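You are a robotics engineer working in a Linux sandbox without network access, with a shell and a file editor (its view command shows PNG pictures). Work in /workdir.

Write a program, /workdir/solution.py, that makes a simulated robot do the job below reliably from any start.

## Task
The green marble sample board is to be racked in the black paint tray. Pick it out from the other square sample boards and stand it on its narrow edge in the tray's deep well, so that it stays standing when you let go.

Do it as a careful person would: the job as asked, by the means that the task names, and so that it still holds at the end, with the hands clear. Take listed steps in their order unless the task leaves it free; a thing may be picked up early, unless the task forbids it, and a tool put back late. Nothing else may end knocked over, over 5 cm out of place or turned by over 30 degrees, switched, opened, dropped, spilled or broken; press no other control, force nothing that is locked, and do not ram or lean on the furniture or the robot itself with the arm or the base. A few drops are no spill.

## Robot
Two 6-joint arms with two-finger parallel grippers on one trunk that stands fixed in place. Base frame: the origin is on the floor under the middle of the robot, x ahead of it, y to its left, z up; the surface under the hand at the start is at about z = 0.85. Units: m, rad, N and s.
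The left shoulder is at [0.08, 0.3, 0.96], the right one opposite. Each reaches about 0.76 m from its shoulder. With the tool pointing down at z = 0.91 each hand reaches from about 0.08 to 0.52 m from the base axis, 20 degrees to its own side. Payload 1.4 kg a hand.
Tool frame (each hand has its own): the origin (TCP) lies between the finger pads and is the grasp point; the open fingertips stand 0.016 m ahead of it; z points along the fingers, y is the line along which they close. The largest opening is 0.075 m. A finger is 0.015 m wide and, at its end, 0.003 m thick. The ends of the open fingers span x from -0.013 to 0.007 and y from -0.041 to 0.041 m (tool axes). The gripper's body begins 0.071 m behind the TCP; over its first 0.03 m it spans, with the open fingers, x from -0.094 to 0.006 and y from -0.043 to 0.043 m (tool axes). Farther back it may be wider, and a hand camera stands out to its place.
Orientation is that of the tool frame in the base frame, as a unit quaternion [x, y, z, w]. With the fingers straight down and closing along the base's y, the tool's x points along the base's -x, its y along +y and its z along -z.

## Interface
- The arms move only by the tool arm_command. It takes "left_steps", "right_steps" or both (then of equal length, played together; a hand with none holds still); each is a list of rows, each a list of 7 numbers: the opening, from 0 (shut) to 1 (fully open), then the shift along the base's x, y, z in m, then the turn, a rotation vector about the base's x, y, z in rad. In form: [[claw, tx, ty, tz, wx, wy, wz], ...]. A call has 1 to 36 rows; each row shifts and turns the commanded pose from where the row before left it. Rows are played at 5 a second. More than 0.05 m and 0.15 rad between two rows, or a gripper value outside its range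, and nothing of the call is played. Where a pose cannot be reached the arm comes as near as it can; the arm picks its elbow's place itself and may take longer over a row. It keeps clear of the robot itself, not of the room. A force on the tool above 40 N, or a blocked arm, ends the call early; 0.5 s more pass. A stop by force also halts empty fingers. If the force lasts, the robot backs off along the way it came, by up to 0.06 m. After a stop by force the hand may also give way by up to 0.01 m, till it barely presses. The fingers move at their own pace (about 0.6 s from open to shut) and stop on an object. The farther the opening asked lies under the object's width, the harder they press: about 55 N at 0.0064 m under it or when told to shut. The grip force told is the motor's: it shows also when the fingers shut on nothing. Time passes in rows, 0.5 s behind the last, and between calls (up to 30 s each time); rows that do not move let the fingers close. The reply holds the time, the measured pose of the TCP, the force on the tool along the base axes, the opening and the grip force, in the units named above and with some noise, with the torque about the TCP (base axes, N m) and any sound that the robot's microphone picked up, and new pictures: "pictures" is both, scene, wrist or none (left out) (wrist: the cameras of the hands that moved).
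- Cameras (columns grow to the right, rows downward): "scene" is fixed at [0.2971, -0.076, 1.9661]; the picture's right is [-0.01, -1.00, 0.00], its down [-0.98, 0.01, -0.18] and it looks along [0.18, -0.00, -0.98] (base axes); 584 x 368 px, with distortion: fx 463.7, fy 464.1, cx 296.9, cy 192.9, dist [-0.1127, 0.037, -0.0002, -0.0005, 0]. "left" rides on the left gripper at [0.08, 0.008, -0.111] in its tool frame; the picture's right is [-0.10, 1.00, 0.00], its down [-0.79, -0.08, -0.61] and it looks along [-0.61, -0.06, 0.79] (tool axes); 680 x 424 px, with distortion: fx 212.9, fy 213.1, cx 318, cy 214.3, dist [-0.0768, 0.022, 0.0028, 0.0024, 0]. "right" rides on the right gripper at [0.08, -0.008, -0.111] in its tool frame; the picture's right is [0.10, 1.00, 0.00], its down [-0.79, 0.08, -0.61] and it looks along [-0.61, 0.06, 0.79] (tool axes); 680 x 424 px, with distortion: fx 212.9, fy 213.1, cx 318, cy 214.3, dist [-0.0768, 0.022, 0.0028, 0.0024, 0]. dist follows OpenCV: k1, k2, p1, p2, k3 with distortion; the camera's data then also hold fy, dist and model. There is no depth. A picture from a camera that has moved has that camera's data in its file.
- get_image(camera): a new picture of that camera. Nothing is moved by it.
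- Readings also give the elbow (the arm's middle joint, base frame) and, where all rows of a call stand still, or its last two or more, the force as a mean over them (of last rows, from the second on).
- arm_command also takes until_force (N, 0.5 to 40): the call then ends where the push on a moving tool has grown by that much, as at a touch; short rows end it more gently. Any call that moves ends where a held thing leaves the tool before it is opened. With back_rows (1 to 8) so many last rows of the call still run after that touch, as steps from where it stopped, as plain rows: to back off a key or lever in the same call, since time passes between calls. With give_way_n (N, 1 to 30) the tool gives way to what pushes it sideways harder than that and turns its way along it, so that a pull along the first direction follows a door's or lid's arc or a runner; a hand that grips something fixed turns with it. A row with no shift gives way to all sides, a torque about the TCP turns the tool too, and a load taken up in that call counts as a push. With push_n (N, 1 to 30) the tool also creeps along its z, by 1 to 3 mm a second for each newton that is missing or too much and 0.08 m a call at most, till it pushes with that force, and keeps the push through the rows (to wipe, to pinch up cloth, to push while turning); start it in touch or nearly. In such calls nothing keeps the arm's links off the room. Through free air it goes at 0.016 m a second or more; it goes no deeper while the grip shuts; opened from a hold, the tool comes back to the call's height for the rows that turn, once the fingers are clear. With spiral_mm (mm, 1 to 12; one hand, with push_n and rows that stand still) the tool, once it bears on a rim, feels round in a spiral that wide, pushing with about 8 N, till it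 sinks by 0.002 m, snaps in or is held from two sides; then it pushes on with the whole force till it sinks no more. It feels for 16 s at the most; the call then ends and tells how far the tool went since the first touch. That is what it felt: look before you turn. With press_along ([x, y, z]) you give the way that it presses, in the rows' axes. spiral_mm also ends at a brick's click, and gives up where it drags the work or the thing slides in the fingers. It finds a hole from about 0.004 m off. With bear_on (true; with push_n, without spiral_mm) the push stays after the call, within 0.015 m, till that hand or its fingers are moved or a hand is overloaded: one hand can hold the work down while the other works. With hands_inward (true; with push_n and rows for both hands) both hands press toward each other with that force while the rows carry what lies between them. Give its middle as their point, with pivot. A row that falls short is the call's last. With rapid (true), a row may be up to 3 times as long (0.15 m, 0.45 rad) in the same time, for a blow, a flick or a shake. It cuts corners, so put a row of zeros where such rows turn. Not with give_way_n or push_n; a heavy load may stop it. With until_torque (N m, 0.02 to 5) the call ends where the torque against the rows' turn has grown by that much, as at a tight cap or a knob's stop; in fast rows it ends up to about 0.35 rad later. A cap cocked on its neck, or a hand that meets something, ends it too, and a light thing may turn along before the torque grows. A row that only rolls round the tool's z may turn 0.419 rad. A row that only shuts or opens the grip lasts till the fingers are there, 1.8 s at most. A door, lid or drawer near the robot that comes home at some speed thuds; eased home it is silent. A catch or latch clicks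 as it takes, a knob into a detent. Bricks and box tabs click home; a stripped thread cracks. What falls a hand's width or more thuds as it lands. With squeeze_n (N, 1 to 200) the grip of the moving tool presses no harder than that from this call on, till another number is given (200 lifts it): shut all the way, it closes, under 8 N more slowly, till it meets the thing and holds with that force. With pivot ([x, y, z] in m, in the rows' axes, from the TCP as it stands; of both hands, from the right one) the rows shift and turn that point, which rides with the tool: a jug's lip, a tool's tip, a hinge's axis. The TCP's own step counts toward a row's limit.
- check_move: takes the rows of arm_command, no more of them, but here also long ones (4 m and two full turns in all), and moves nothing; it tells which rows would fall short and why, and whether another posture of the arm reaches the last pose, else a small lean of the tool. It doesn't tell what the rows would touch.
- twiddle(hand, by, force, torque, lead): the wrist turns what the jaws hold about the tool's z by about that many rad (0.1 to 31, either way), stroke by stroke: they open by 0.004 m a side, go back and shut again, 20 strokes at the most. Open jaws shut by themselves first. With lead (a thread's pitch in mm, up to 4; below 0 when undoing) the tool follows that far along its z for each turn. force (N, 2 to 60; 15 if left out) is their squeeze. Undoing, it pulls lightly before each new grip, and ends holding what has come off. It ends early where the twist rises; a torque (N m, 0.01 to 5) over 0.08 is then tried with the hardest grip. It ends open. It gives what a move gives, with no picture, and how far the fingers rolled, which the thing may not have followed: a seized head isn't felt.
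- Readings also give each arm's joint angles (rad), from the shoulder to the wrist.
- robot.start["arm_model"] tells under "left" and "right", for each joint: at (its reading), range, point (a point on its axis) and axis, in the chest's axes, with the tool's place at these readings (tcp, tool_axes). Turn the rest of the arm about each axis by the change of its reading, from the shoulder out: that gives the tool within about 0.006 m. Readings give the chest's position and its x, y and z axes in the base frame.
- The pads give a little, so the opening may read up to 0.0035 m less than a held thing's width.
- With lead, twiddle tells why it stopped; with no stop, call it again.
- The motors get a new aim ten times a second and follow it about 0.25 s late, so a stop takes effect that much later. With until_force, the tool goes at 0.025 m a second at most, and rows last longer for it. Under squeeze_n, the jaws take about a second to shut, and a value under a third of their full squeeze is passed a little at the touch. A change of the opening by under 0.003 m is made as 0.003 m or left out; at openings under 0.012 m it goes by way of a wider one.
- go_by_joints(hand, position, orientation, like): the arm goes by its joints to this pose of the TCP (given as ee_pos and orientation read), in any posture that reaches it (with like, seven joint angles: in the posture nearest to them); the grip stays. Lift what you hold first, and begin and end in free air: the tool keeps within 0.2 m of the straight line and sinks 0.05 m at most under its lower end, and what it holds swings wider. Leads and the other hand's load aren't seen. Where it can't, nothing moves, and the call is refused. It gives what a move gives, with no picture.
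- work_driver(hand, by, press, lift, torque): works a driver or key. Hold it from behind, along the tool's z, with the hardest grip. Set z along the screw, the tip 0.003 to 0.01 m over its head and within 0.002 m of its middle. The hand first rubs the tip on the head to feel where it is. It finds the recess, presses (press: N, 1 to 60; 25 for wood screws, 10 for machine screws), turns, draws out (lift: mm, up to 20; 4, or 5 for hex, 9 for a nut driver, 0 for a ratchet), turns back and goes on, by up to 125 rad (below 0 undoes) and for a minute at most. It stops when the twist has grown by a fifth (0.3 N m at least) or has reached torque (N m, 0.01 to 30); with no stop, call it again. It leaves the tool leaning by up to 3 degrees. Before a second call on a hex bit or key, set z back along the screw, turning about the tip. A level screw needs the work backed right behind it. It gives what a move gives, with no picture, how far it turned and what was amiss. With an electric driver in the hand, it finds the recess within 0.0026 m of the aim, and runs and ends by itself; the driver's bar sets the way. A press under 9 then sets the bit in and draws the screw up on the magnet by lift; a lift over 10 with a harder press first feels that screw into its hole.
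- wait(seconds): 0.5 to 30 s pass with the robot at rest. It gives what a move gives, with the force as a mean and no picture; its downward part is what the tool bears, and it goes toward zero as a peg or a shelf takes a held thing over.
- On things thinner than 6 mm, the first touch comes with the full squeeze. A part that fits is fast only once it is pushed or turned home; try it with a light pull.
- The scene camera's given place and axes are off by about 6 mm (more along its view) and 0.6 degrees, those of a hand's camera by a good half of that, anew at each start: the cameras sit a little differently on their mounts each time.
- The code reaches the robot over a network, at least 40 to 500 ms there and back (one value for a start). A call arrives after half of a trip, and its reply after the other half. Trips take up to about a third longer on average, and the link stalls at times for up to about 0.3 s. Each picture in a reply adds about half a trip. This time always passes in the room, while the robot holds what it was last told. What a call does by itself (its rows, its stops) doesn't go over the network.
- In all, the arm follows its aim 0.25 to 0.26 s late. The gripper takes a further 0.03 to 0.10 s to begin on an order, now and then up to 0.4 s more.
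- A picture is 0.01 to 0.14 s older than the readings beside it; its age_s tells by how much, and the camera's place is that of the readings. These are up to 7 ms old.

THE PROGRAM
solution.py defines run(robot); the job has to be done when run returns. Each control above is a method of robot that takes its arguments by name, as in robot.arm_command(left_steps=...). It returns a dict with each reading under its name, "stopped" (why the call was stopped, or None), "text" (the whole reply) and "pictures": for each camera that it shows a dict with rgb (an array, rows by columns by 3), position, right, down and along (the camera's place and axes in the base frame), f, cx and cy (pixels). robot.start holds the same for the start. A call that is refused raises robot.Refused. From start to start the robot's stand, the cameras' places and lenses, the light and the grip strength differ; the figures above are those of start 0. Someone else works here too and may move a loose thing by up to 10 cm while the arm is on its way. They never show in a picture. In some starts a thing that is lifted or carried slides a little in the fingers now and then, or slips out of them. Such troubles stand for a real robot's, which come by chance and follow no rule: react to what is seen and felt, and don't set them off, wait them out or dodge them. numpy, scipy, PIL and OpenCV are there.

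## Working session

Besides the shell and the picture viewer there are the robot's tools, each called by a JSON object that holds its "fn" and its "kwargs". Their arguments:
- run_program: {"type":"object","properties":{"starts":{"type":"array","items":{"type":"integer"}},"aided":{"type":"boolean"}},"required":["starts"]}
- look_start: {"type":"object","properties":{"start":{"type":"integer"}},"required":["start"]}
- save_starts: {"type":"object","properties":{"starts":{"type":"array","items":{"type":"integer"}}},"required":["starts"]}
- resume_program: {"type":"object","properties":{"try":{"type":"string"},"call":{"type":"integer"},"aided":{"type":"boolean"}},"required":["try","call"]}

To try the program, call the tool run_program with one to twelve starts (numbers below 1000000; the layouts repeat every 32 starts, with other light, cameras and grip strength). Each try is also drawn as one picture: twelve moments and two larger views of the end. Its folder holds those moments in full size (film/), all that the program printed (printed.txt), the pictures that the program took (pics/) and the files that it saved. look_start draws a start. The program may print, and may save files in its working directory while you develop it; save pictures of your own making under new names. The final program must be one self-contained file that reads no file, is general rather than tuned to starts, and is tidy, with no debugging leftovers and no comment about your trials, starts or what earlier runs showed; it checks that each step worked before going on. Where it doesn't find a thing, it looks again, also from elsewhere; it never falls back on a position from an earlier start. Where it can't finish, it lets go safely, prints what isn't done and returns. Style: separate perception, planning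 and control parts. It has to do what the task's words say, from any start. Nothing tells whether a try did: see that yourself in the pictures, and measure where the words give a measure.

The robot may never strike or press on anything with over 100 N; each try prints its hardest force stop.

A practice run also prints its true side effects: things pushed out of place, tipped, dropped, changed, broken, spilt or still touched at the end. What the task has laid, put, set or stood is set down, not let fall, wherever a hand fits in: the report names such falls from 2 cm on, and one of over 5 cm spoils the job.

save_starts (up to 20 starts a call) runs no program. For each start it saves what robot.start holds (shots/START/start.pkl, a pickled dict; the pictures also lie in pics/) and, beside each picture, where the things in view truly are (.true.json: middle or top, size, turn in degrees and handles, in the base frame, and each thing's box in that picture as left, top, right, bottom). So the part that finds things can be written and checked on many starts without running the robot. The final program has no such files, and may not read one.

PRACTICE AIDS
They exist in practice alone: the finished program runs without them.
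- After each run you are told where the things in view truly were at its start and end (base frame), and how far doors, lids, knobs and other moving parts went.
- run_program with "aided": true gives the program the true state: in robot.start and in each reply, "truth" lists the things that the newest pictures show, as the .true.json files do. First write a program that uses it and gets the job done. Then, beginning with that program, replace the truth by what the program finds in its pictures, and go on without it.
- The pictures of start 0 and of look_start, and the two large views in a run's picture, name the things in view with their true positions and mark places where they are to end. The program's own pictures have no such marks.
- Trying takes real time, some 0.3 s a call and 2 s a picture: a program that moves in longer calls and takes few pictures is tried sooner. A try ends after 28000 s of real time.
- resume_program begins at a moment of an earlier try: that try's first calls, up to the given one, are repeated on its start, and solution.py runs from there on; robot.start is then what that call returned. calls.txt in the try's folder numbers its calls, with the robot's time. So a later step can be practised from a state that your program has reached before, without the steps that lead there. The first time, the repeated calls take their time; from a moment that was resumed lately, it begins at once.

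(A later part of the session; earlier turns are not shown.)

View /workdir/pics/a.png

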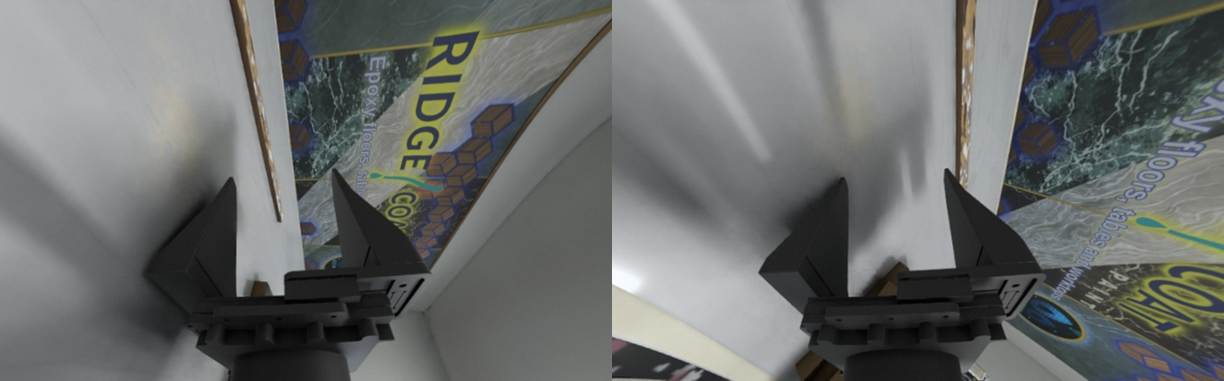

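```bash
cd /workdir/dev && cat > p0_head.py <<'EOF'
"""Rack the green marble sample board on its narrow edge in the paint tray's deep well.

The right hand takes the board by its faces where it overhangs what it lies on, turns it
upright, sets it on the floor of the well and lets go by degrees.  The arm's readings are
only roughly true, so every close move is steered by what the hand's camera sees.

Poses are 4 x 4 matrices in the base frame.  Board frame: origin in its middle, z out of the
marble face.  Tray frame: origin on the table under its middle, y toward the well, z up.
"""
import itertools

import cv2
import numpy as np
from scipy.spatial.transform import Rotation

TABLE_Z = 0.85
HALF_SIDE = 0.075
THICKNESS = 0.018
BOARD_HALF = np.array([HALF_SIDE, HALF_SIDE, THICKNESS / 2])

TRAY_HALF = np.array([0.14, 0.17])
TRAY_HEIGHT = 0.065
WELL_MIDDLE = 0.096
WELL_HALF = np.array([0.12, 0.054])
WELL_FLOOR = 0.004

FULL_OPENING = 0.075
FINGERTIP = 0.016
UP = np.array([0.0, 0.0, 1.0])


# ======================================================================================
# Geometry
# ======================================================================================

def pose(position=(0, 0, 0), turn=(0, 0, 0)):
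    """Pose from a position and a rotation vector; both may be stacks."""
    position, turn = np.broadcast_arrays(np.asarray(position, float), np.asarray(turn, float))
    out = np.zeros(position.shape[:-1] + (4, 4))
    out[..., :3, :3] = Rotation.from_rotvec(turn.reshape(-1, 3).copy()).as_matrix().reshape(
        position.shape + (3,))
    out[..., :3, 3] = position
    out[..., 3, 3] = 1
    return out


def pose_from_axes(position, x, y, z):
    out = np.eye(4)
    out[:3, :3] = Rotation.from_matrix(np.column_stack([x, y, z])).as_matrix()
    out[:3, 3] = position
    return out


def inverse(frame):
    return np.linalg.inv(frame)


def place(frame, points):
    """Points given in a frame (or in a stack of frames), expressed outside it."""
    return points @ np.swapaxes(frame[..., :3, :3], -1, -2) + frame[..., None, :3, 3]


def shifted(frame, shift):
    """The frame moved along the base axes."""
    out = frame.copy()
    out[..., :3, 3] += shift
    return out


def difference(start, end):
    """Shift and turn, in base axes, that lead from one pose to another."""
    turn = end[..., :3, :3] @ np.swapaxes(start[..., :3, :3], -1, -2)
    return end[..., :3, 3] - start[..., :3, 3], Rotation.from_matrix(turn).as_rotvec()


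def advanced(frame, shift, turn):
    """The pose that a shift and a turn in base axes lead to."""
    out = shifted(frame, shift)
    out[..., :3, :3] = Rotation.from_rotvec(turn).as_matrix() @ frame[..., :3, :3]
    return out


def length(vector):
    return np.linalg.norm(vector, axis=-1)


def unit(vector):
    return vector / np.maximum(length(vector)[..., None], 1e-9)


def ramp(value, zero_at, one_at):
    return np.clip((value - zero_at) / (one_at - zero_at), 0, 1)


def box_corners(half):
    return np.array(list(itertools.product((-1, 1), repeat=3))) * half


def box_distance(points, half):
    """Signed distance of points from a centred box, in as many dimensions as half has."""
    beyond = np.abs(points[..., :len(half)]) - half
    return length(np.maximum(beyond, 0)) + np.minimum(beyond.max(axis=-1), 0)


def finger_points(opening, side):
    """Corners of one wedge-shaped finger in the tool frame: tip, knuckle and root."""
    points = np.array([[-0.013, 0, FINGERTIP], [0.007, 0, FINGERTIP],
                       [-0.013, 0.003, FINGERTIP], [0.007, 0.003, FINGERTIP],
                       [-0.012, 0.036, -0.04], [-0.06, 0.036, -0.04],
                       [-0.005, 0, -0.071], [-0.08, 0, -0.071], [-0.005, 0.012, -0.071]])
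    points[:, 1] = side * (points[:, 1] + opening / 2)
    return points


EOF
cat > p1_perception.py <<'EOF'
# ======================================================================================
# Perception
# ======================================================================================

GREEN, BROWN, DARK = range(3)


class View:
    """A picture with its camera model and soft masks of the colours that matter."""

    def __init__(self, picture):
        self.frame = pose_from_axes(picture["position"], picture["right"], picture["down"],
                                    picture["along"])
        self.focal = np.array([picture["f"], picture.get("fy", picture["f"])])
        self.centre = np.array([picture["cx"], picture["cy"]])
        self.distortion = np.asarray(picture.get("dist", np.zeros(5)), float)
        rgb = cv2.GaussianBlur(np.asarray(picture["rgb"], np.float32), (0, 0), 0.6)
        self.rgb = rgb / self._table_colour(rgb)
        red, green, blue = np.moveaxis(cv2.GaussianBlur(self.rgb, (0, 0), 0.6), -1, 0)
        total = red + green + blue + 0.15
        self.colours = np.dstack([
            ramp((green - red) / total, 0.015, 0.06) * ramp((green - blue) / total, -0.02, 0.005),
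            ramp((red - blue) / total, 0.08, 0.15),
            ramp(total, 1.95, 1.35)]).astype(np.float32)
        self.clear = np.ones(total.shape, np.float32)

    @staticmethod
    def _table_colour(rgb):
        """The light grey that fills most of the bright part of the picture."""
        pixels = rgb[::3, ::3].reshape(-1, 3)
        level = pixels.sum(axis=1)
        low, high = np.percentile(level, [82, 97])
        return np.median(pixels[(level >= low) & (level <= high)], axis=0)

    def project(self, points):
        """Pixels of base-frame points; points behind the camera land far outside."""
        local = (points - self.frame[:3, 3]) @ self.frame[:3, :3]
        depth = np.maximum(local[..., 2], 1e-3)
        x, y = np.clip(local[..., 0] / depth, -4, 4), np.clip(local[..., 1] / depth, -4, 4)
        k1, k2, p1, p2, k3 = self.distortion
        r2 = x * x + y * y
        gain = 1 + r2 * (k1 + r2 * (k2 + r2 * k3))
        bent = np.stack([x * gain + 2 * p1 * x * y + p2 * (r2 + 2 * x * x),
                         y * gain + p1 * (r2 + 2 * y * y) + 2 * p2 * x * y], axis=-1)
        return bent * self.focal + self.centre

    def hide(self, points, margin=3):
        """Leave out of all fits what lies behind the convex hull of these points."""
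        hull = cv2.convexHull(np.clip(self.project(points), -2000, 2000).astype(np.int32))
        cv2.fillConvexPoly(self.clear, hull, 0)
        cv2.polylines(self.clear, [hull], True, 0, 2 * margin + 1)

    def hide_gripper(self, tool, opening, margin=3):
        for side in (-1, 1):
            self.hide(place(tool, finger_points(opening, side)), margin)
        self.hide(place(tool, box_corners([0.05, 0.06, 0.035]) + [-0.046, 0, -0.103]), margin)

    def top_view(self, image, height, origin, cells, cell):
        """An image of this camera laid flat on a level plane; rows run along x, columns y."""
        x, y = np.meshgrid(np.arange(cells[0]), np.arange(cells[1]), indexing="ij")
        points = np.stack([origin[0] + x * cell, origin[1] + y * cell, 0 * x + height], axis=-1)
        return look_up(image, self.project(points))


def look_up(image, pixels):
    """Bilinear samples of an image; zero outside it."""
    grid = np.clip(pixels, -9, 9999).reshape(-1, pixels.shape[-2], 2).astype(np.float32)
    values = cv2.remap(image, grid, None, cv2.INTER_LINEAR, borderMode=cv2.BORDER_CONSTANT)
    return values.reshape(pixels.shape[:-1] + image.shape[2:])


class Outline:
    """Sample points on the edges of a model, each with the colour that lies inside it.

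    `alone` is 1 where that colour has to end at the edge and 0 where it may go on."""

    def __init__(self):
        self.points, self.along, self.inward = np.zeros((3, 0, 3))
        self.colour, self.edge = np.zeros((2, 0), int)
        self.alone = np.zeros(0)

    def add(self, start, end, count, inward, colour, alone, name):
        share = (np.arange(count)[:, None] + 0.5) / count
        self.points = np.vstack([self.points, start + share * (end - start)])
        self.along = np.vstack([self.along, np.tile(unit(end - start), (count, 1))])
        self.inward = np.vstack([self.inward, np.tile(inward, (count, 1))])
        self.colour = np.append(self.colour, [colour] * count)
        self.alone = np.append(self.alone, [alone] * count)
        self.edge = np.append(self.edge, [name] * count)

    def in_picture(self, view, frame):
        """Pixels, outward normals, and pixels per metre across each edge."""
        pixels = view.project(place(frame, self.points))
        tangent = unit(view.project(place(frame, self.points + 1e-3 * self.along)) - pixels)
        inward = view.project(place(frame, self.points + 1e-3 * self.inward)) - pixels
        normal = np.column_stack([tangent[:, 1], -tangent[:, 0]])
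        across = (normal * inward).sum(axis=1)
        return pixels, normal * np.where(across > 0, -1, 1)[:, None], np.abs(across) * 1e3


def board_outline(view, frame):
    """The board's edges that this camera can see."""
    eye = place(inverse(frame), view.frame[None, :3, 3])[0]
    scale = view.focal[0] / length(eye)

    def breadth(axis, side):
        facing = (side * eye[axis] - BOARD_HALF[axis]) / length(eye)
        return facing * scale * (2 * HALF_SIDE if axis == 2 else THICKNESS)

    outline = Outline()
    axes = np.eye(3)
    faces = list(itertools.product(range(3), (-1, 1)))
    for name, (first, second) in enumerate(itertools.combinations(faces, 2)):
        if first[0] == second[0]:
            continue
        if second == (2, 1) and breadth(*second) > 12:
            face, other, colour, alone = second, first, GREEN, 1
        else:
            face, other = (first, second) if breadth(*first) >= breadth(*second) else (second, first)
            if breadth(*face) < 3:
                continue
            colour = GREEN if face == (2, 1) else BROWN
            alone = 1 if other == (2, 1) else 0.4 if breadth(*other) < 3 else 0
        middle = (axes[face[0]] * face[1] + axes[other[0]] * other[1]) * BOARD_HALF
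        axis = 3 - face[0] - other[0]
        reach = axes[axis] * (BOARD_HALF[axis] - 0.003)
        outline.add(middle - reach, middle + reach, 6 if axis == 2 else 24,
                    -other[1] * axes[other[0]], colour, alone, name)
    return outline


def tray_outline(view, frame):
    """The straight parts of the tray's silhouette: on each side its rim or its foot."""
    eye = place(inverse(frame), view.frame[None, :3, 3])[0]
    profile = np.array([[-0.002, TRAY_HEIGHT], [0, TRAY_HEIGHT - 0.003], [0, TRAY_HEIGHT - 0.006],
                        [-0.018, 0]])
    outline = Outline()
    axes = np.eye(3)
    for name, (axis, side) in enumerate(itertools.product(range(2), (-1, 1))):
        out = TRAY_HALF[axis] + profile[:, 0]
        widest = np.argmax(np.arctan2(out - side * eye[axis], eye[2] - profile[:, 1]))
        middle = side * out[widest] * axes[axis] + profile[widest, 1] * UP
        reach = axes[1 - axis] * (TRAY_HALF[1 - axis] - 0.03)
        outline.add(middle - reach, middle + reach, 36, -side * axes[axis], DARK, 1, name)
    return outline


def search_pose(view, model, frame, spread):
    """Annealed random search for the pose at which the model's colours fit best.

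    spread holds the expected error as shifts and turns along the model's own axes."""
    random = np.random.default_rng(0)
    spread = np.asarray(spread, float)
    mean, covariance = np.zeros(6), np.diag(spread ** 2)
    for blur in (4.0, 3.0, 2.5, 2.0, 1.5, 1.2):
        current = frame @ pose(mean[:3], mean[3:])
        outline = model(view, current)
        if not len(outline.points):
            break
        _, _, scale = outline.in_picture(view, current)
        step = np.minimum(1.3 * blur / np.maximum(scale, 1), 0.03)[:, None] * outline.inward
        colours = cv2.GaussianBlur(view.colours * view.clear[..., None], (0, 0), blur * 0.7)
        offsets = random.multivariate_normal(mean, covariance, 900)
        frames = frame @ pose(offsets[:, :3], offsets[:, 3:])
        index = np.arange(len(outline.points))
        inside, outside = (
            look_up(colours, view.project(place(frames, points)))[:, index, outline.colour]
            for points in (outline.points + step, outline.points - step))
        score = np.maximum(inside - outline.alone * outside, 0).mean(axis=1)
        score -= 0.004 * ((offsets / spread) ** 2).sum(axis=1)
        best = offsets[np.argsort(-score)[:40]]
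        mean, covariance = best.mean(axis=0), 1.5 * np.cov(best.T) + np.diag((0.05 * spread) ** 2)
    return frame @ pose(mean[:3], mean[3:])


def match_edges(view, outline, frame, reach):
    """For each sample, the nearest fitting edge in the picture and how sure it is."""
    pixels, normal, _ = outline.in_picture(view, frame)
    steps = np.arange(-reach - 3, reach + 3.1, 0.5)
    lines = pixels[:, None] + steps[:, None] * normal[:, None]
    sideways = (normal[:, ::-1] * [1, -1])[:, None]
    profile = sum(look_up(view.rgb, lines + side * sideways) for side in (-1, 0, 1)) / 3
    index = np.arange(len(pixels))
    colour = look_up(view.colours, lines)[index, :, outline.colour]
    clear = look_up(view.clear, lines)
    clear = np.minimum(clear[:, :-10], clear[:, 10:]) > 0.99
    contrast = length(profile[:, 6:-4] - profile[:, 4:-6])
    gate = colour[:, :-10] - outline.alone[:, None] * colour[:, 10:]
    steps = steps[5:-5]
    peaks = np.zeros(contrast.shape, bool)
    peaks[:, 1:-1] = (contrast[:, 1:-1] >= contrast[:, :-2]) & (contrast[:, 1:-1] > contrast[:, 2:])
    strength = peaks * clear * np.maximum(gate, 0) * contrast / (contrast + 0.04)
    best = np.argmax(strength * np.exp(-0.5 * (steps / reach) ** 2), axis=1).clip(1, len(steps) - 2)
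    before, at, after = (contrast[index, best + k] for k in (-1, 0, 1))
    offset = steps[best] + 0.25 * np.clip((after - before) / (2 * at - before - after + 1e-9), -1, 1)
    in_view = clear[:, len(steps) // 2]
    return pixels + offset[:, None] * normal, normal, ramp(strength[index, best], 0.1, 0.4), in_view


class Fit:
    """A fitted pose, with the share and the number of samples that found their edge."""

    def __init__(self, frame, edge, found, in_view):
        self.frame = frame
        self.count = int(found.sum())
        self.share = self.count / max(int(in_view.sum()), self.count, 1)
        self.edges = sum(found[edge == name].mean() >= 0.25 for name in set(edge))


def refine_pose(view, model, start, prior, spread):
    """Pull the model's edges onto those of the picture, held loosely to a prior pose."""
    frame = start
    spread = np.asarray(spread, float)
    nudges = pose(1e-4 * np.eye(6)[:, :3], 1e-4 * np.eye(6)[:, 3:])
    for reach in (7, 5, 4, 3, 2, 2):
        outline = model(view, frame)
        if not len(outline.points):
            return Fit(frame, *np.zeros((3, 0), bool))
        targets, normal, sureness, in_view = match_edges(view, outline, frame, reach)
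        for _ in range(3):
            pixels = view.project(place(frame, outline.points))
            miss = ((targets - pixels) * normal).sum(axis=1)
            moved = view.project(place(frame @ nudges, outline.points)) - pixels
            slopes = (moved * normal).sum(axis=2).T / 1e-4
            weight = sureness / (1 + (miss / (0.3 * reach)) ** 2) ** 2
            back = np.concatenate(difference(np.eye(4), inverse(frame) @ prior))
            step = np.linalg.solve((slopes.T * weight) @ slopes + np.diag(spread ** -2),
                                   slopes.T @ (weight * miss) + back / spread ** 2)
            frame = frame @ pose(step[:3], step[3:])
    return Fit(frame, outline.edge, (sureness > 0.4) & (np.abs(miss) < 1.2), in_view)


def fit_pose(view, model, guess, spread):
    """The better of two fits: one begun at the guess and one after a wide search."""
    starts = (guess, search_pose(view, model, guess, spread))
    return max((refine_pose(view, model, start, guess, spread) for start in starts),
               key=lambda fit: fit.count)


def rectangle_kernel(half, yaw, cell, weight_at):
    """A top-view filter whose weights depend on the signed distance from a rectangle."""
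    size = int((length(half) + 0.02) / cell)
    x, y = np.mgrid[-size:size + 1, -size:size + 1] * cell
    local = np.stack([x * np.cos(yaw) + y * np.sin(yaw), y * np.cos(yaw) - x * np.sin(yaw)], -1)
    return weight_at(box_distance(local, half)).astype(np.float32)


def find_patch(view, colour, half, height, fill):
    """Level pose of the rectangle of a colour that stands out best on the bench."""
    origin, cells, cell = np.array([0.15, -0.7]), (200, 350), 0.004
    top = view.top_view(view.colours[..., colour] * view.clear, height, origin, cells, cell)

    def weight_at(distance):
        inside, rim, around = distance < 0, np.abs(distance + 0.005) < 0.005, np.abs(distance - 0.008) < 0.006
        return fill * inside / inside.sum() + rim / rim.sum() - around / around.sum()

    best = (-np.inf, None)
    span = np.pi / 2 if half[0] == half[1] else np.pi
    for yaw in np.arange(-span / 2, span / 2, np.radians(4.5)):
        score = cv2.filter2D(top, -1, rectangle_kernel(half, yaw, cell, weight_at),
                             borderType=cv2.BORDER_CONSTANT)
        at = np.unravel_index(np.argmax(score), score.shape)
        if score[at] > best[0]:
            best = (score[at], pose([*(origin + cell * np.array(at)), height], yaw * UP))
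    return best[1]


LEVEL = np.array([0.008, 0.008, 1e-4, 1e-3, 1e-3, 0.06])


def find_tray(view):
    """The tray as the overhead camera sees it, or None."""
    guess = shifted(find_patch(view, DARK, TRAY_HALF, TABLE_Z + TRAY_HEIGHT, 0.3), -TRAY_HEIGHT * UP)
    fit = refine_pose(view, tray_outline, guess, guess, LEVEL + 0.01 * np.eye(6)[2])
    if fit.share < 0.45 or fit.edges < 3:
        return None
    turned = fit.frame @ pose(turn=np.pi * UP)
    return max((fit.frame, turned), key=lambda frame: step_darkness(view, frame))


def step_darkness(view, tray):
    """How much darker than the floors on both sides the step from ramp to well appears."""
    across = np.arange(-0.004, 0.066, 0.002)
    points = np.array([[[x, y, 0.02] for y in across] for x in np.linspace(-0.1, 0.1, 21)])
    level = np.median(look_up(view.rgb, view.project(place(tray, points))).mean(axis=-1), axis=0)
    return min(level[:6].mean(), level[-6:].mean()) - np.sort(level[8:-8])[:6].mean()


def find_board(view, height):
    """The green board lying face up with its middle at this height, or None."""
    guess = find_patch(view, GREEN, BOARD_HALF[:2], height + THICKNESS / 2, 0.6)
    guess = shifted(guess, -THICKNESS / 2 * UP)
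    fit = refine_pose(view, board_outline, guess, guess, LEVEL)
    return fit.frame if colour_share(view, fit.frame, GREEN) > 0.25 and fit.edges >= 2 else None


def colour_share(view, board, colour):
    """The part of the board's marble face that shows a colour."""
    grid = np.linspace(-0.065, 0.065, 14)
    points = np.array([[x, y, THICKNESS / 2] for x in grid for y in grid])
    return look_up(view.colours, view.project(place(board, points)))[:, colour].mean()


def find_other_boards(view, board):
    """Level poses of the square boards that peep out from under the green one."""
    cell, cells = 0.002, (220, 220)
    origin = board[:2, 3] - 0.22
    height = TABLE_Z + 1.5 * THICKNESS
    view.hide(place(board, box_corners(BOARD_HALF)), 1)
    top = view.top_view(view.rgb, height, origin, cells, cell)
    clear = cv2.erode(view.top_view(view.clear, height, origin, cells, cell), np.ones((3, 3))) > 0.99
    along_x, along_y = (cv2.Sobel(top, cv2.CV_32F, *order) / 8 for order in ((0, 1), (1, 0)))
    x, y = np.mgrid[:cells[0], :cells[1]]
    near = np.hypot(x - cells[0] / 2, y - cells[1] / 2) * cell < 0.11
    boards = []
    for _ in range(2):
        best = (0.0, None)
        for yaw in np.radians(np.arange(-45, 45, 1.5)):
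            slopes = [length(along_x * np.cos(a) + along_y * np.sin(a)) for a in (yaw, yaw + np.pi / 2)]
            score = 0
            for axis in range(2):
                edges = ramp(slopes[axis] - 2 * slopes[1 - axis], 0.004, 0.03)
                kernel = side_kernel(yaw + axis * np.pi / 2, cell)
                evidence = (clear * (edges - 0.35)).astype(np.float32)
                score = score + cv2.filter2D(evidence, -1, kernel, borderType=cv2.BORDER_CONSTANT)
            at = np.unravel_index(np.argmax(np.where(near, score, -1)), cells)
            if score[at] > best[0]:
                best = (score[at], pose([*(origin + cell * np.array(at)), height], yaw * UP))
        if best[0] < 0.03:
            break
        boards.append(best[1])
        points = np.stack([origin[0] + x * cell, origin[1] + y * cell, 0 * x + height], axis=-1)
        clear &= box_distance(place(inverse(best[1]), points), BOARD_HALF[:2]) > 0.005
    return boards


def side_kernel(yaw, cell):
    """A top-view filter along the two sides of a board that face along a direction."""
    size = int(1.5 * HALF_SIDE / cell)
    x, y = np.mgrid[-size:size + 1, -size:size + 1] * cell
    across, along = x * np.cos(yaw) + y * np.sin(yaw), y * np.cos(yaw) - x * np.sin(yaw)
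    kernel = ramp(np.abs(np.abs(across) - HALF_SIDE), 1.2 * cell, 0) * (np.abs(along) < HALF_SIDE)
    return (kernel / kernel.sum() / 2).astype(np.float32)


EOF
cat > lib.py <<'EOF'
import os,json,pickle,time,glob
from PIL import Image
_d=os.path.dirname(os.path.abspath(__file__))
for _f in sorted(glob.glob(_d+'/p[0-9]_*.py')): exec(compile(open(_f).read(),_f,'exec'))
np.set_printoptions(precision=3,suppress=True,linewidth=170)
def load(path):
    d=json.load(open(path.replace('.png','.json'))); d['rgb']=np.array(Image.open(path).convert('RGB')); return d
def yaw_of(T): return np.degrees(np.arctan2(T[1,0],T[0,0]))
def overlay(view,rgb,items,sc=2):
    im=cv2.resize(rgb,None,fx=sc,fy=sc,interpolation=cv2.INTER_CUBIC)
    m=cv2.resize(view.clear,None,fx=sc,fy=sc)<0.5
    im[m]=(im[m]*0.8+np.array([0,0,50])).astype(np.uint8)
    for model,T,col in items:
        if T is None: continue
        for u in view.project(place(T,model(view,T).points)):
            if abs(u).max()<3000: cv2.circle(im,tuple(np.round(((u+0.5)*sc-0.5)*16).astype(int).tolist()),16,col,-1,cv2.LINE_AA,4)
    return im
def grid(ims,cols,path):
    h=max(i.shape[0] for i in ims);w=max(i.shape[1] for i in ims)
    W=np.zeros((h*((len(ims)+cols-1)//cols),w*cols,3),np.uint8)
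    for j,i in enumerate(ims): W[(j//cols)*h:(j//cols)*h+i.shape[0],(j%cols)*w:(j%cols)*w+i.shape[1]]=i
    Image.fromarray(W).save(path)
EOF
cat > t_scene.py <<'EOF'
from lib import *
import sys
for s in (map(int,sys.argv[1:]) if len(sys.argv)>1 else range(32)):
    t={x['name'][:5]:x for x in json.load(open(f'../shots/{s}/pics/000_scene.true.json'))['things']}
    v=View(load(f'../shots/{s}/pics/000_scene.png'));t0=time.time()
    tr=find_tray(v);b=find_board(v,0.895)
    o=f'{s:2d} '
    if tr is not None: o+='tray %s %5.1f sd %.2f %.2f'%(((tr[:2,3]-t['paint']['centre'][:2])*1000).round(),yaw_of(tr),step_darkness(v,tr),step_darkness(v,tr@pose(turn=np.pi*UP)))
    if b is not None:
        o+=' | board %s %5.1f g %.2f'%(((b[:2,3]-t['green']['centre'][:2])*1000).round(),yaw_of(b),colour_share(v,b,GREEN))
        for x in find_other_boards(v,b): o+=' | %s %3.0f'%(((x[:2,3]-b[:2,3])*1000).round(),yaw_of(x))
    print(o,'%.1fs'%(time.time()-t0))
EOF
python3 t_scene.py
```

```text
 0 tray [ 3. -2.]   0.3 sd 0.14 -0.01 | board [ 2. -4.]   0.4 g 0.68 | [ 50. -12.]   9 | [-8. -2.]   0 1.3s
 1 tray [18. 18.]   0.1 sd 0.15 -0.01 | board [15. 16.]   0.2 g 0.68 | [34.  2.]  15 | [ 50. -10.]   9 1.3s
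 2 tray [-7. -2.]   0.0 sd 0.25 -0.00 | board [-4. -4.]  -1.2 g 1.00 | [ 42. -10.]   0 | [ 60. -16.]   7 1.3s
 3 tray [-4. -2.]  -0.4 sd 0.20 0.01 | board [-2. -4.]  -0.3 g 0.55 | [ 40. -10.]   3 | [ 52. -16.]   4 1.3s
 4 tray [-2.  5.]  -0.2 sd 0.16 0.00 | board [-1.  4.]   0.1 g 0.85 | [34.  2.]  15 | [ 50. -14.]  10 1.3s
 5 tray [ 2. 19.]  -0.6 sd 0.11 0.00 | board [ 5. 20.]  -0.6 g 0.87 | [ 38. -16.]  12 | [-12.  86.]  -4 1.3s
 6 tray [12. -1.]   0.7 sd 0.17 -0.01 | board [ 9. -2.]   0.6 g 0.52 | [34.  2.]  15 | [50. 40.]   3 1.3s
 7 tray [ 3. -0.]   0.5 sd 0.12 -0.00 | board [ 4. -3.]   0.4 g 0.91 | [-10.  16.]   0 | [34.  2.]  14 1.3s
 8 tray [-10.  -1.]  -0.3 sd 0.18 -0.01 | board [-5.  3.]  -0.3 g 0.72 | [ 44. -10.]   4 | [ -6. 100.]  -6 1.3s
 9 tray [ 2. -1.]  -0.2 sd 0.15 0.00 | board [ 2. -2.]   0.0 g 0.83 | [34.  2.]  15 | [ 46. -14.]  10 1.3s
10 tray [-9. -2.]  -0.6 sd 0.21 -0.00 | board [-5.  1.]  -0.9 g 0.78 | [32.  2.]  14 | [52. -4.]  12 1.3s
11 tray [5. 3.]  -0.2 sd 0.19 0.02 | board [6. 2.]  -0.2 g 1.00 | [16. 82.]  -4 | [40. -8.]   4 1.3s
12 tray [-11.  -2.]   0.7 sd 0.22 -0.01 | board [-16.  -8.]   0.5 g 0.77 | [32.  4.]  15 | [54. -8.]   6 1.3s
13 tray [ 2. -4.]   0.1 sd 0.17 -0.01 | board [ 1. -7.]   0.1 g 0.50 | [40. 24.]   3 | [ 12. 104.]  -4 1.3s
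14 tray [13. 11.]  -0.3 sd 0.15 0.00 | board [ 9. 10.]   0.4 g 0.82 | [ 44. -12.]   7 | [-82.  72.]  -2 1.3s
15 tray [-5. -0.]   0.1 sd 0.18 -0.00 | board [-7. -2.]   0.3 g 0.55 | [34.  2.]  15 | [ 52. -12.]  10 1.3s
16 tray [-1. -4.]   0.3 sd 0.13 -0.01 | board [-1. -7.]   0.7 g 1.00 | [-10.  16.]  -2 | [-24.  72.]  -4 1.3s
17 tray [12.  0.]   0.4 sd 0.14 -0.02 | board [11. -1.]   0.8 g 0.59 | [34.  4.]  15 | [ 52. -10.]  10 1.3s
18 tray [-6. -5.]   0.1 sd 0.14 -0.00 | board [-3. -6.]  -0.1 g 0.97 | [40. 28.]   2 | [-12.  -8.]  -3 1.3s
19 tray [ 3. 15.]   0.5 sd 0.19 -0.01 | board [-3.  9.]   0.6 g 0.63 | [ 42. -10.]   6 | [ 52. -16.]   6 1.4s
20 tray [13. 13.]   0.3 sd 0.13 0.01 | board [11.  9.]   0.2 g 0.91 | [42. 18.]   3 | [-20.  68.]  -4 1.3s
21 tray [  0. -14.]  -0.7 sd 0.12 -0.02 | board [ -0. -15.]   0.0 g 0.66 | [32.  0.]  14 | [44. 16.]   6 1.3s
22 tray [3. 8.]  -0.5 sd 0.15 -0.01 | board [6. 7.]  -0.5 g 1.00 | [-10.  32.]  -3 | [34.  2.]  15 1.3s
23 tray [14.  8.]   0.4 sd 0.17 -0.02 | board [10.  5.]   0.8 g 0.53 | [44. -6.]   4 | [ 50. -16.]   2 1.3s
24 tray [  3. -11.]  -0.5 sd 0.11 0.00 | board [  5. -13.]  -0.7 g 0.75 | [34.  2.]  14 | [-8. 90.]  -4 1.3s
25 tray [3. 6.]   0.4 sd 0.18 -0.02 | board [1. 5.]   0.2 g 1.00 | [28.  0.]  15 | [42. 44.]   2 1.3s
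26 tray [ 4. 11.]   0.0 sd 0.15 -0.02 | board [ 6. 12.]  -0.1 g 0.72 | [ 42. -10.]   4 | [ 52. -16.]   7 1.3s
27 tray [-2. -4.]   0.3 sd 0.15 -0.01 | board [-7. -8.]   0.8 g 0.96 | [ 38. -12.]  14 | [-24.  30.]  -4 1.3s
28 tray [-4. -5.]  -0.0 sd 0.21 -0.00 | board [-1.  2.]   0.2 g 0.60 | [ 44. -10.]   3 | [52. 46.]   0 1.3s
29 tray [ 2. -0.]   0.1 sd 0.23 -0.02 | board [3. 2.]  -0.0 g 1.00 | [ 40. -10.]   2 | [-40.  52.]   0 1.3s
30 tray [-7. -4.]   0.3 sd 0.14 -0.00 | board [-9. -7.]   0.4 g 0.89 | [-14. 100.] -10 | [34.  4.]  12 1.4s
31 tray [ 1. 18.]   0.0 sd 0.21 0.01 | board [ 0. 17.]  -0.5 g 0.62 | [42. -8.]   2 | [50. 40.]   2 1.3s
```

```bash
cd /workdir/dev && cat > t_pile.py <<'EOF'
from lib import *
ims=[]
for s in [0,2,3,5,8,10,11,12,13,16,19,23,25,28,29]:
    v=View(load(f'../shots/{s}/pics/000_scene.png'))
    b=find_board(v,0.895)
    top=v.top_view(v.rgb,0.886,b[:2,3]-[0.1,0.13],(260,260),0.001)[::-1,::-1]
    ims.append(np.clip(top*190,0,255).astype(np.uint8))
grid(ims,5,'../pics/a.png')
EOF
python3 t_pile.py
```

```text
(no output)
```

View /workdir/pics/a.png

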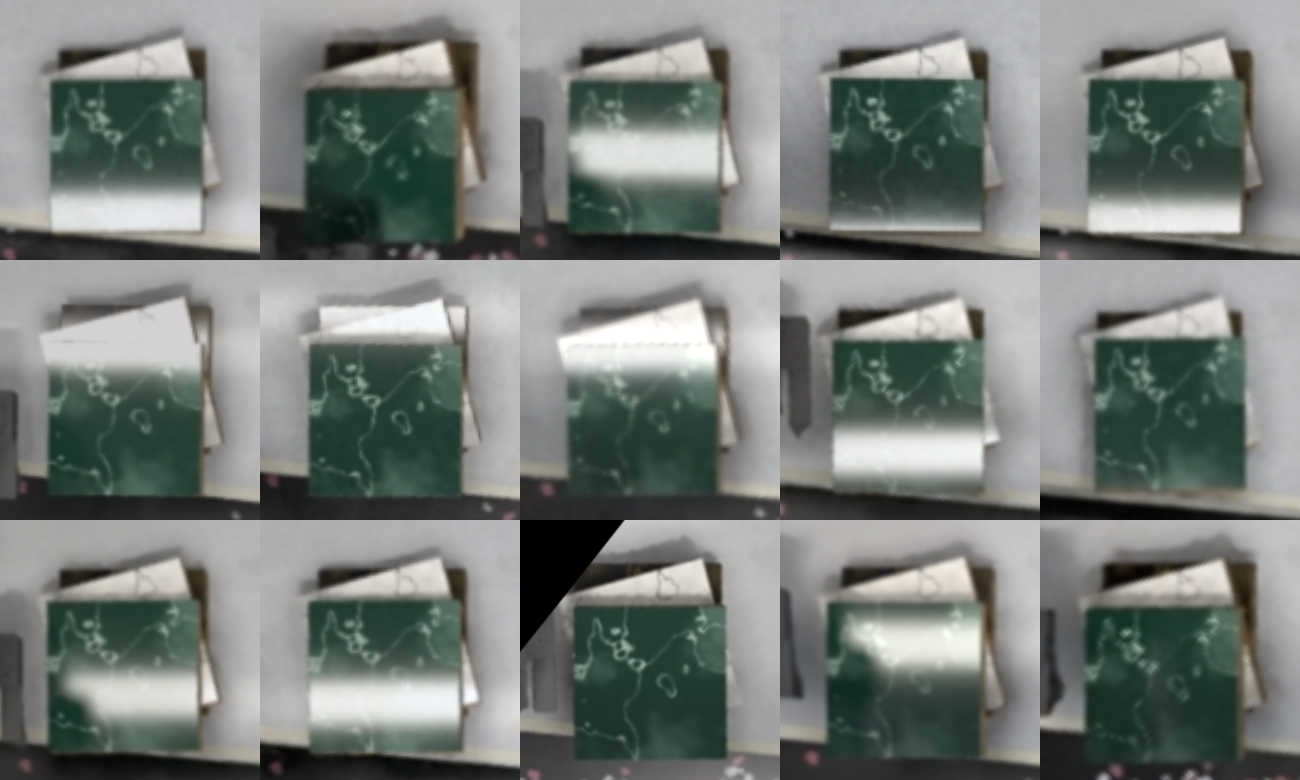

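```bash
cd /workdir/dev && cat > t_wrist.py <<'EOF'
from lib import *
import re
ims=[]
def tool_of(v,d):
    return None
for s in [0,1,2,4,5,6,7,8,9,10,11,12]:
    run=f'../runs/006_start{s}'
    g=np.array(json.loads(re.search(r'T green (\[.*?\])',open(run+'/printed.txt').read()).group(1)))
    fs=sorted(glob.glob(run+'/pics/*right.png'))[1:5]
    T=pose(g+[0.01,-0.01,0]);o=f'{s:2d}'
    for k,f in enumerate(fs):
        d=load(f);v=View(d);t0=time.time()
        fit=fit_pose(v,board_outline,T,[.015,.015,.012,.06,.06,.06] if k==0 else [.005,.005,.005,.025,.025,.025])
        T=fit.frame
        dp,dr=difference(pose(g),T)
        o+=' | %s %s %d %.2f'%((dp*1000).round().astype(int),np.degrees(dr).round(1),fit.count,fit.share)
        if s in (0,1,8,9): ims.append(overlay(v,d['rgb'],[(board_outline,T,(255,0,0))])[60:580,520:900])
    print(o)
grid(ims[:8],4,'../pics/a.png')
EOF
python3 t_wrist.py
```

```text
 0 | [-6  7 10] [ 3.9 -0.2 -0.7] 156 0.96 | [-9  5  9] [ 4.2 -0.5 -0.3] 141 0.87 | [-10   1  10] [ 4.2 -0.3 -0.1] 113 0.99 | [-8  0  7] [ 4.  -0.4 -0. ] 109 0.96
 1 | [-9  6 24] [ 1.4 -2.8 -0.6] 155 0.96 | [-15  -1  16] [ 1.8 -1.2 -1.7] 118 0.73 | [-16  -1  18] [ 2.4 -0.5 -1.7] 12 0.07
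 2 | [ 8  2 -3] [-0.9  0.6 -0.4] 155 0.96 | [ 6  8 -2] [-0.7  0.7 -0.7] 121 0.75 | [ 6  8 -1] [-0.7  0.7 -0.7] 126 0.78 | [ 8  7 -1] [-0.7  0.8 -0.7] 119 0.73
 4 | [ 17  -8 -14] [-3.   1.3  0. ] 136 0.84 | [ 20   4 -13] [-2.8  1.1 -0.1] 113 0.70 | [ 19   5 -12] [-2.9  1.4 -0. ] 142 0.88 | [ 20   3 -12] [-2.8  1.5 -0.1] 140 0.86
 5 | [22 -9 -8] [-6.5 -0.   1.1] 146 0.90 | [23  1 -9] [-6.2  0.3 -0.5] 112 0.69 | [21  4 -9] [-6.4 -0.1 -0.6] 110 0.96 | [23  3 -9] [-6.4 -0.1 -0.8] 110 0.96
 6 | [-7 10 13] [ 4.1  0.2 -0.3] 143 0.88 | [-10   6  15] [ 4.4 -0.4  0.2] 126 0.78 | [-11   2  16] [ 4.5 -0.4  0.3] 134 0.83 | [-8  1 16] [ 4.3 -0.4 -0.1] 126 0.78
 7 | [5 6 6] [-0.2 -1.1 -0.7] 155 0.96 | [3 5 5] [ 0.1 -0.4 -1.2] 129 0.80 | [2 5 6] [ 0.4 -0.6 -1.3] 113 0.99 | [2 4 6] [ 0.  -0.5 -1.2] 108 0.95
 8 | [-5 16 14] [ 3.4  1.2 -0.3] 151 0.93 | [-7 15 15] [ 3.6  0.7 -0.5] 129 0.80 | [-7 13 16] [ 3.6  0.8 -0.5] 113 0.70 | [-7 10 16] [ 3.6  0.8 -0.2] 122 0.75
 9 | [ 6 -4 -7] [ 1.5  1.9 -1.4] 153 0.94 | [ 5  8 -9] [1.8 1.8 0. ] 120 0.74 | [ 5  5 -8] [1.8 2.2 0.2] 119 0.73 | [19  8 -7] [1.3 2.4 1.4] 91 0.56
10 | [ 6  6 -4] [ 0.7  0.7 -0.2] 151 0.93 | [ 4  9 -2] [0.6 0.8 0. ] 125 0.77 | [ 5  9 -1] [ 0.9  0.8 -0. ] 132 0.81 | [ 6  7 -1] [0.8 0.8 0.1] 105 0.65
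11 | [ 8 -2 -1] [-0.7  0.1 -1. ] 140 0.86 | [ 7  2 -3] [-0.   0.8 -1.5] 122 0.75 | [ 6  2 -3] [ 0.1  0.8 -1.5] 132 0.81 | [12  3 -3] [-0.3  0.5 -2.6] 98 0.60
12 | [-2  4 -1] [ 2.4  1.2 -0.7] 151 0.93 | [-1  6  0] [2.8 1.1 0.1] 127 0.78 | [-1  4  0] [ 2.8  1.3 -0.1] 123 0.76 | [0 3 0] [ 2.7  1.3 -0.2] 123 0.76
```

View /workdir/pics/a.png

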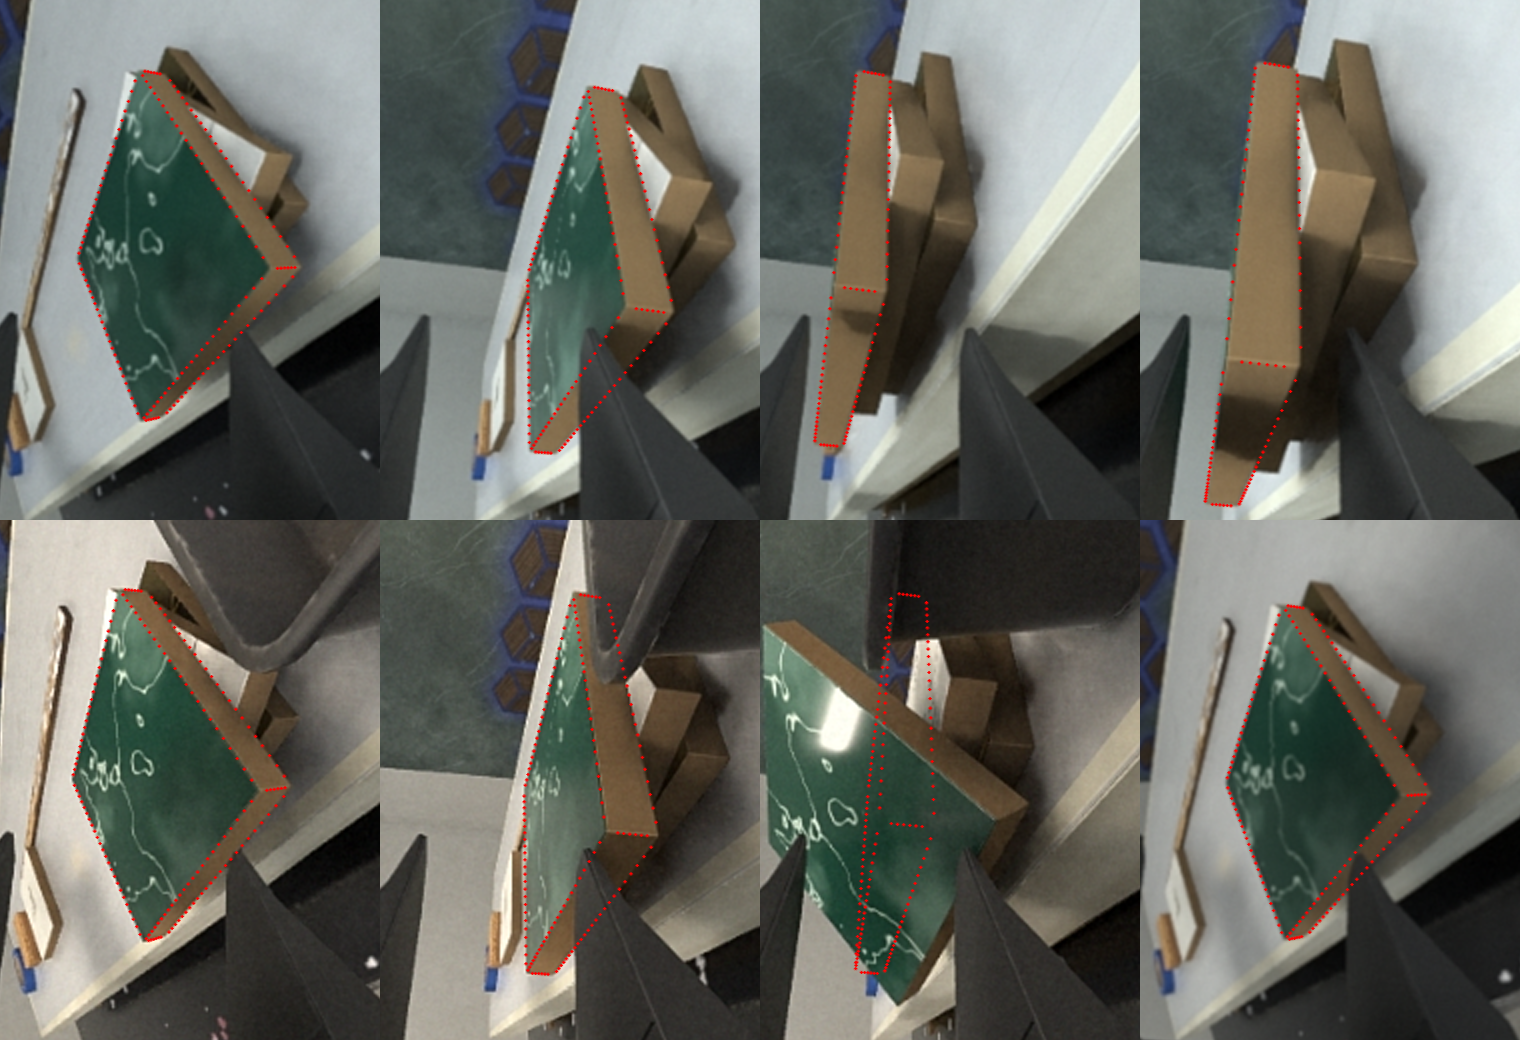

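```bash
cd /workdir/dev && python3 - <<'EOF'
s=open('p1_perception.py').read()
i=s.index('def find_other_boards')
s=s[:i]+'''def find_supports(view, board):
    """The boards under the green one, top first, as poses in its frame.

    Rays from the hand's camera are cast through two layers of squares, which are moved until
    their sides cover just the brown that shows below the green board."""
    eye = place(inverse(board), view.frame[None, :3, 3])[0]
    grid = np.arange(-0.17, 0.17, 0.004)
    points = np.array([[x, y, -1.5 * THICKNESS] for x in grid for y in grid])
    pixels = view.project(place(board, points))
    brown = look_up(view.colours, pixels)[:, BROWN]
    light = ramp(look_up(view.rgb, pixels).mean(axis=1), 0.4, 0.6)

    def crossing(layer):
        depth = THICKNESS * (0.5 - layer - np.linspace(0, 1, 4))[:, None, None]
        return (eye + (points - eye) * (depth - eye[2]) / (points[:, 2:] - eye[2]))[..., :2]

    def hits(crossed, squares):
        """Which rays meet the top of each square, and which meet it at all."""
        x, y, yaw = squares.T.astype(np.float32)[..., None, None]
        x, y = crossed[..., 0] - x, crossed[..., 1] - y
        inside = np.maximum(np.abs(x * np.cos(yaw) + y * np.sin(yaw)),
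                            np.abs(y * np.cos(yaw) - x * np.sin(yaw))) < HALF_SIDE
        return inside[:, 0], inside.any(axis=1)

    seen = look_up(view.clear, pixels) > 0.99
    seen &= ~hits(crossing(0), np.array([[0, 0, 0.0]]))[1][0]
    layers = [crossing(layer)[:, seen].astype(np.float32) for layer in (1, 2)]
    on_side = (2 * brown - 1)[seen]
    on_top = [((1 - brown) * light * 0.1 - brown)[seen], (0.5 * (1 - light) - light)[seen]]

    def gain(upper, lower):
        total, free = 0, True
        for crossed, squares, top_gain in zip(layers, (upper, lower), on_top):
            top, met = hits(crossed, squares)
            total = total + (free & top) @ top_gain + (free & met & ~top) @ on_side
            free = free & ~met
        return total

    random = np.random.default_rng(0)
    spread = np.array([0.04, 0.04, 0.4])
    results = []
    for first in (0, 1):
        squares = np.zeros((2, 3))
        for round_, shrink in enumerate(np.repeat([1, 1, 0.4, 0.2, 0.1, 0.05, 0.03], 2)):
            layer = (first + round_) % 2
            tried = squares[layer] + random.normal(size=(250, 3)) * spread * shrink
            tried[0] = squares[layer]
            tried[:, :2] = tried[:, :2].clip(-0.1, 0.1)
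            score = gain(*[tried if k == layer else squares[k:k + 1] for k in range(2)])
            squares[layer] = tried[np.argmax(score)]
        results.append((score.max(), squares))
    print([(round(float(a)), (b * [1000, 1000, 57.3]).round().ravel()) for a, b in results], (brown[seen]).sum().round())
    squares = max(results, key=lambda result: result[0])[1]
    return [pose([x, y, -THICKNESS * (k + 1)], yaw * UP) for k, (x, y, yaw) in enumerate(squares)]


'''
open('p1_perception.py','w').write(s)
EOF
cat > t_sup.py <<'EOF'
from lib import *
import re
ims=[]
CAM=pose_from_axes([0.08,-0.008,-0.111],[0.10,1,0],[-0.79,0.08,-0.61],[-0.61,0.06,0.79])
for s in [0,2,4,5,7,8]:
    run=f'../runs/006_start{s}'
    g=np.array(json.loads(re.search(r'T green (\[.*?\])',open(run+'/printed.txt').read()).group(1)))
    fs=sorted(glob.glob(run+'/pics/*right.png'))[1:3]
    T=pose(g+[0.01,-0.01,0])
    for k,f in enumerate(fs):
        d=load(f);v=View(d);t0=time.time()
        v.hide_gripper(v.frame@inverse(CAM),[0.075,0.053][k])
        T=fit_pose(v,board_outline,T,[.015,.015,.012,.06,.06,.06]).frame
        t0=time.time();sup=find_supports(v,T)
        if s in (0,8): 
            ims.append(overlay(v,d['rgb'],[(board_outline,T@sup[0],(255,0,0)),(board_outline,T@sup[1],(0,255,255))])[60:660,420:920])
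            ims.append(cv2.resize((v.colours*255).astype(np.uint8),None,fx=2,fy=2)[60:660,420:920][...,[1,0,2]])
print(time.time()-t0)
grid([cv2.resize(i,None,fx=0.7,fy=0.7,interpolation=cv2.INTER_AREA) for i in ims[:8]],4,'../pics/a.png')
EOF
python3 t_sup.py | sed 's/array//g; s/\.,/,/g'
```

```text
[(98, ([29, -2, 14, 44,  2, -1.])), (203, ([ -15,   79,  -14, -100,  100,    5.]))] 130.0
[(267, ([29, -2, 15, 42,  2,  1.])), (265, ([28, -2, 15, 39,  2, -1.]))] 335.0
[(74, ([27, -3, 15, 39,  3, -1.])), (74, ([29, -3, 14, 43,  3,  0.]))] 131.0
[(268, ([26, -2, 16, 48,  2, -1.])), (268, ([27, -3, 16, 48,  2, -1.]))] 395.0
[(195, ([ -42, -100,   -0, -100,  -43,    1.])), (48, ([ 38, 100, -52,  39,  25,  12.]))] 81.0
[(99, ([22, -1, 18, 59, 20, 12.])), (96, ([23, -1, 18, 71, 43, -3.]))] 276.0
[(82, ([  52,   92,   33, -100,   -1,    6.])), (49, ([ 35, 100, -52,  40,  23,   8.]))] 144.0
[(331, ([22, -4, 17, 41,  4,  1.])), (301, ([17, -1, 20, 38, 26,  4.]))] 533.0
[(123, ([31, -2, 14, 43,  2,  0.])), (124, ([30, -2, 14, 43,  2, -0.]))] 160.0
[(334, ([27, -3, 15, 43,  2, -0.])), (334, ([26, -3, 16, 42,  3,  0.]))] 411.0
[(96, ([31, -2, 14, 44,  2, -1.])), (97, ([30, -2, 14, 42,  2,  0.]))] 142.0
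[(323, ([25, -3, 16, 43,  3,  0.])), (323, ([26, -3, 16, 44,  5, -1.]))] 419.0
0.7244582176208496
```

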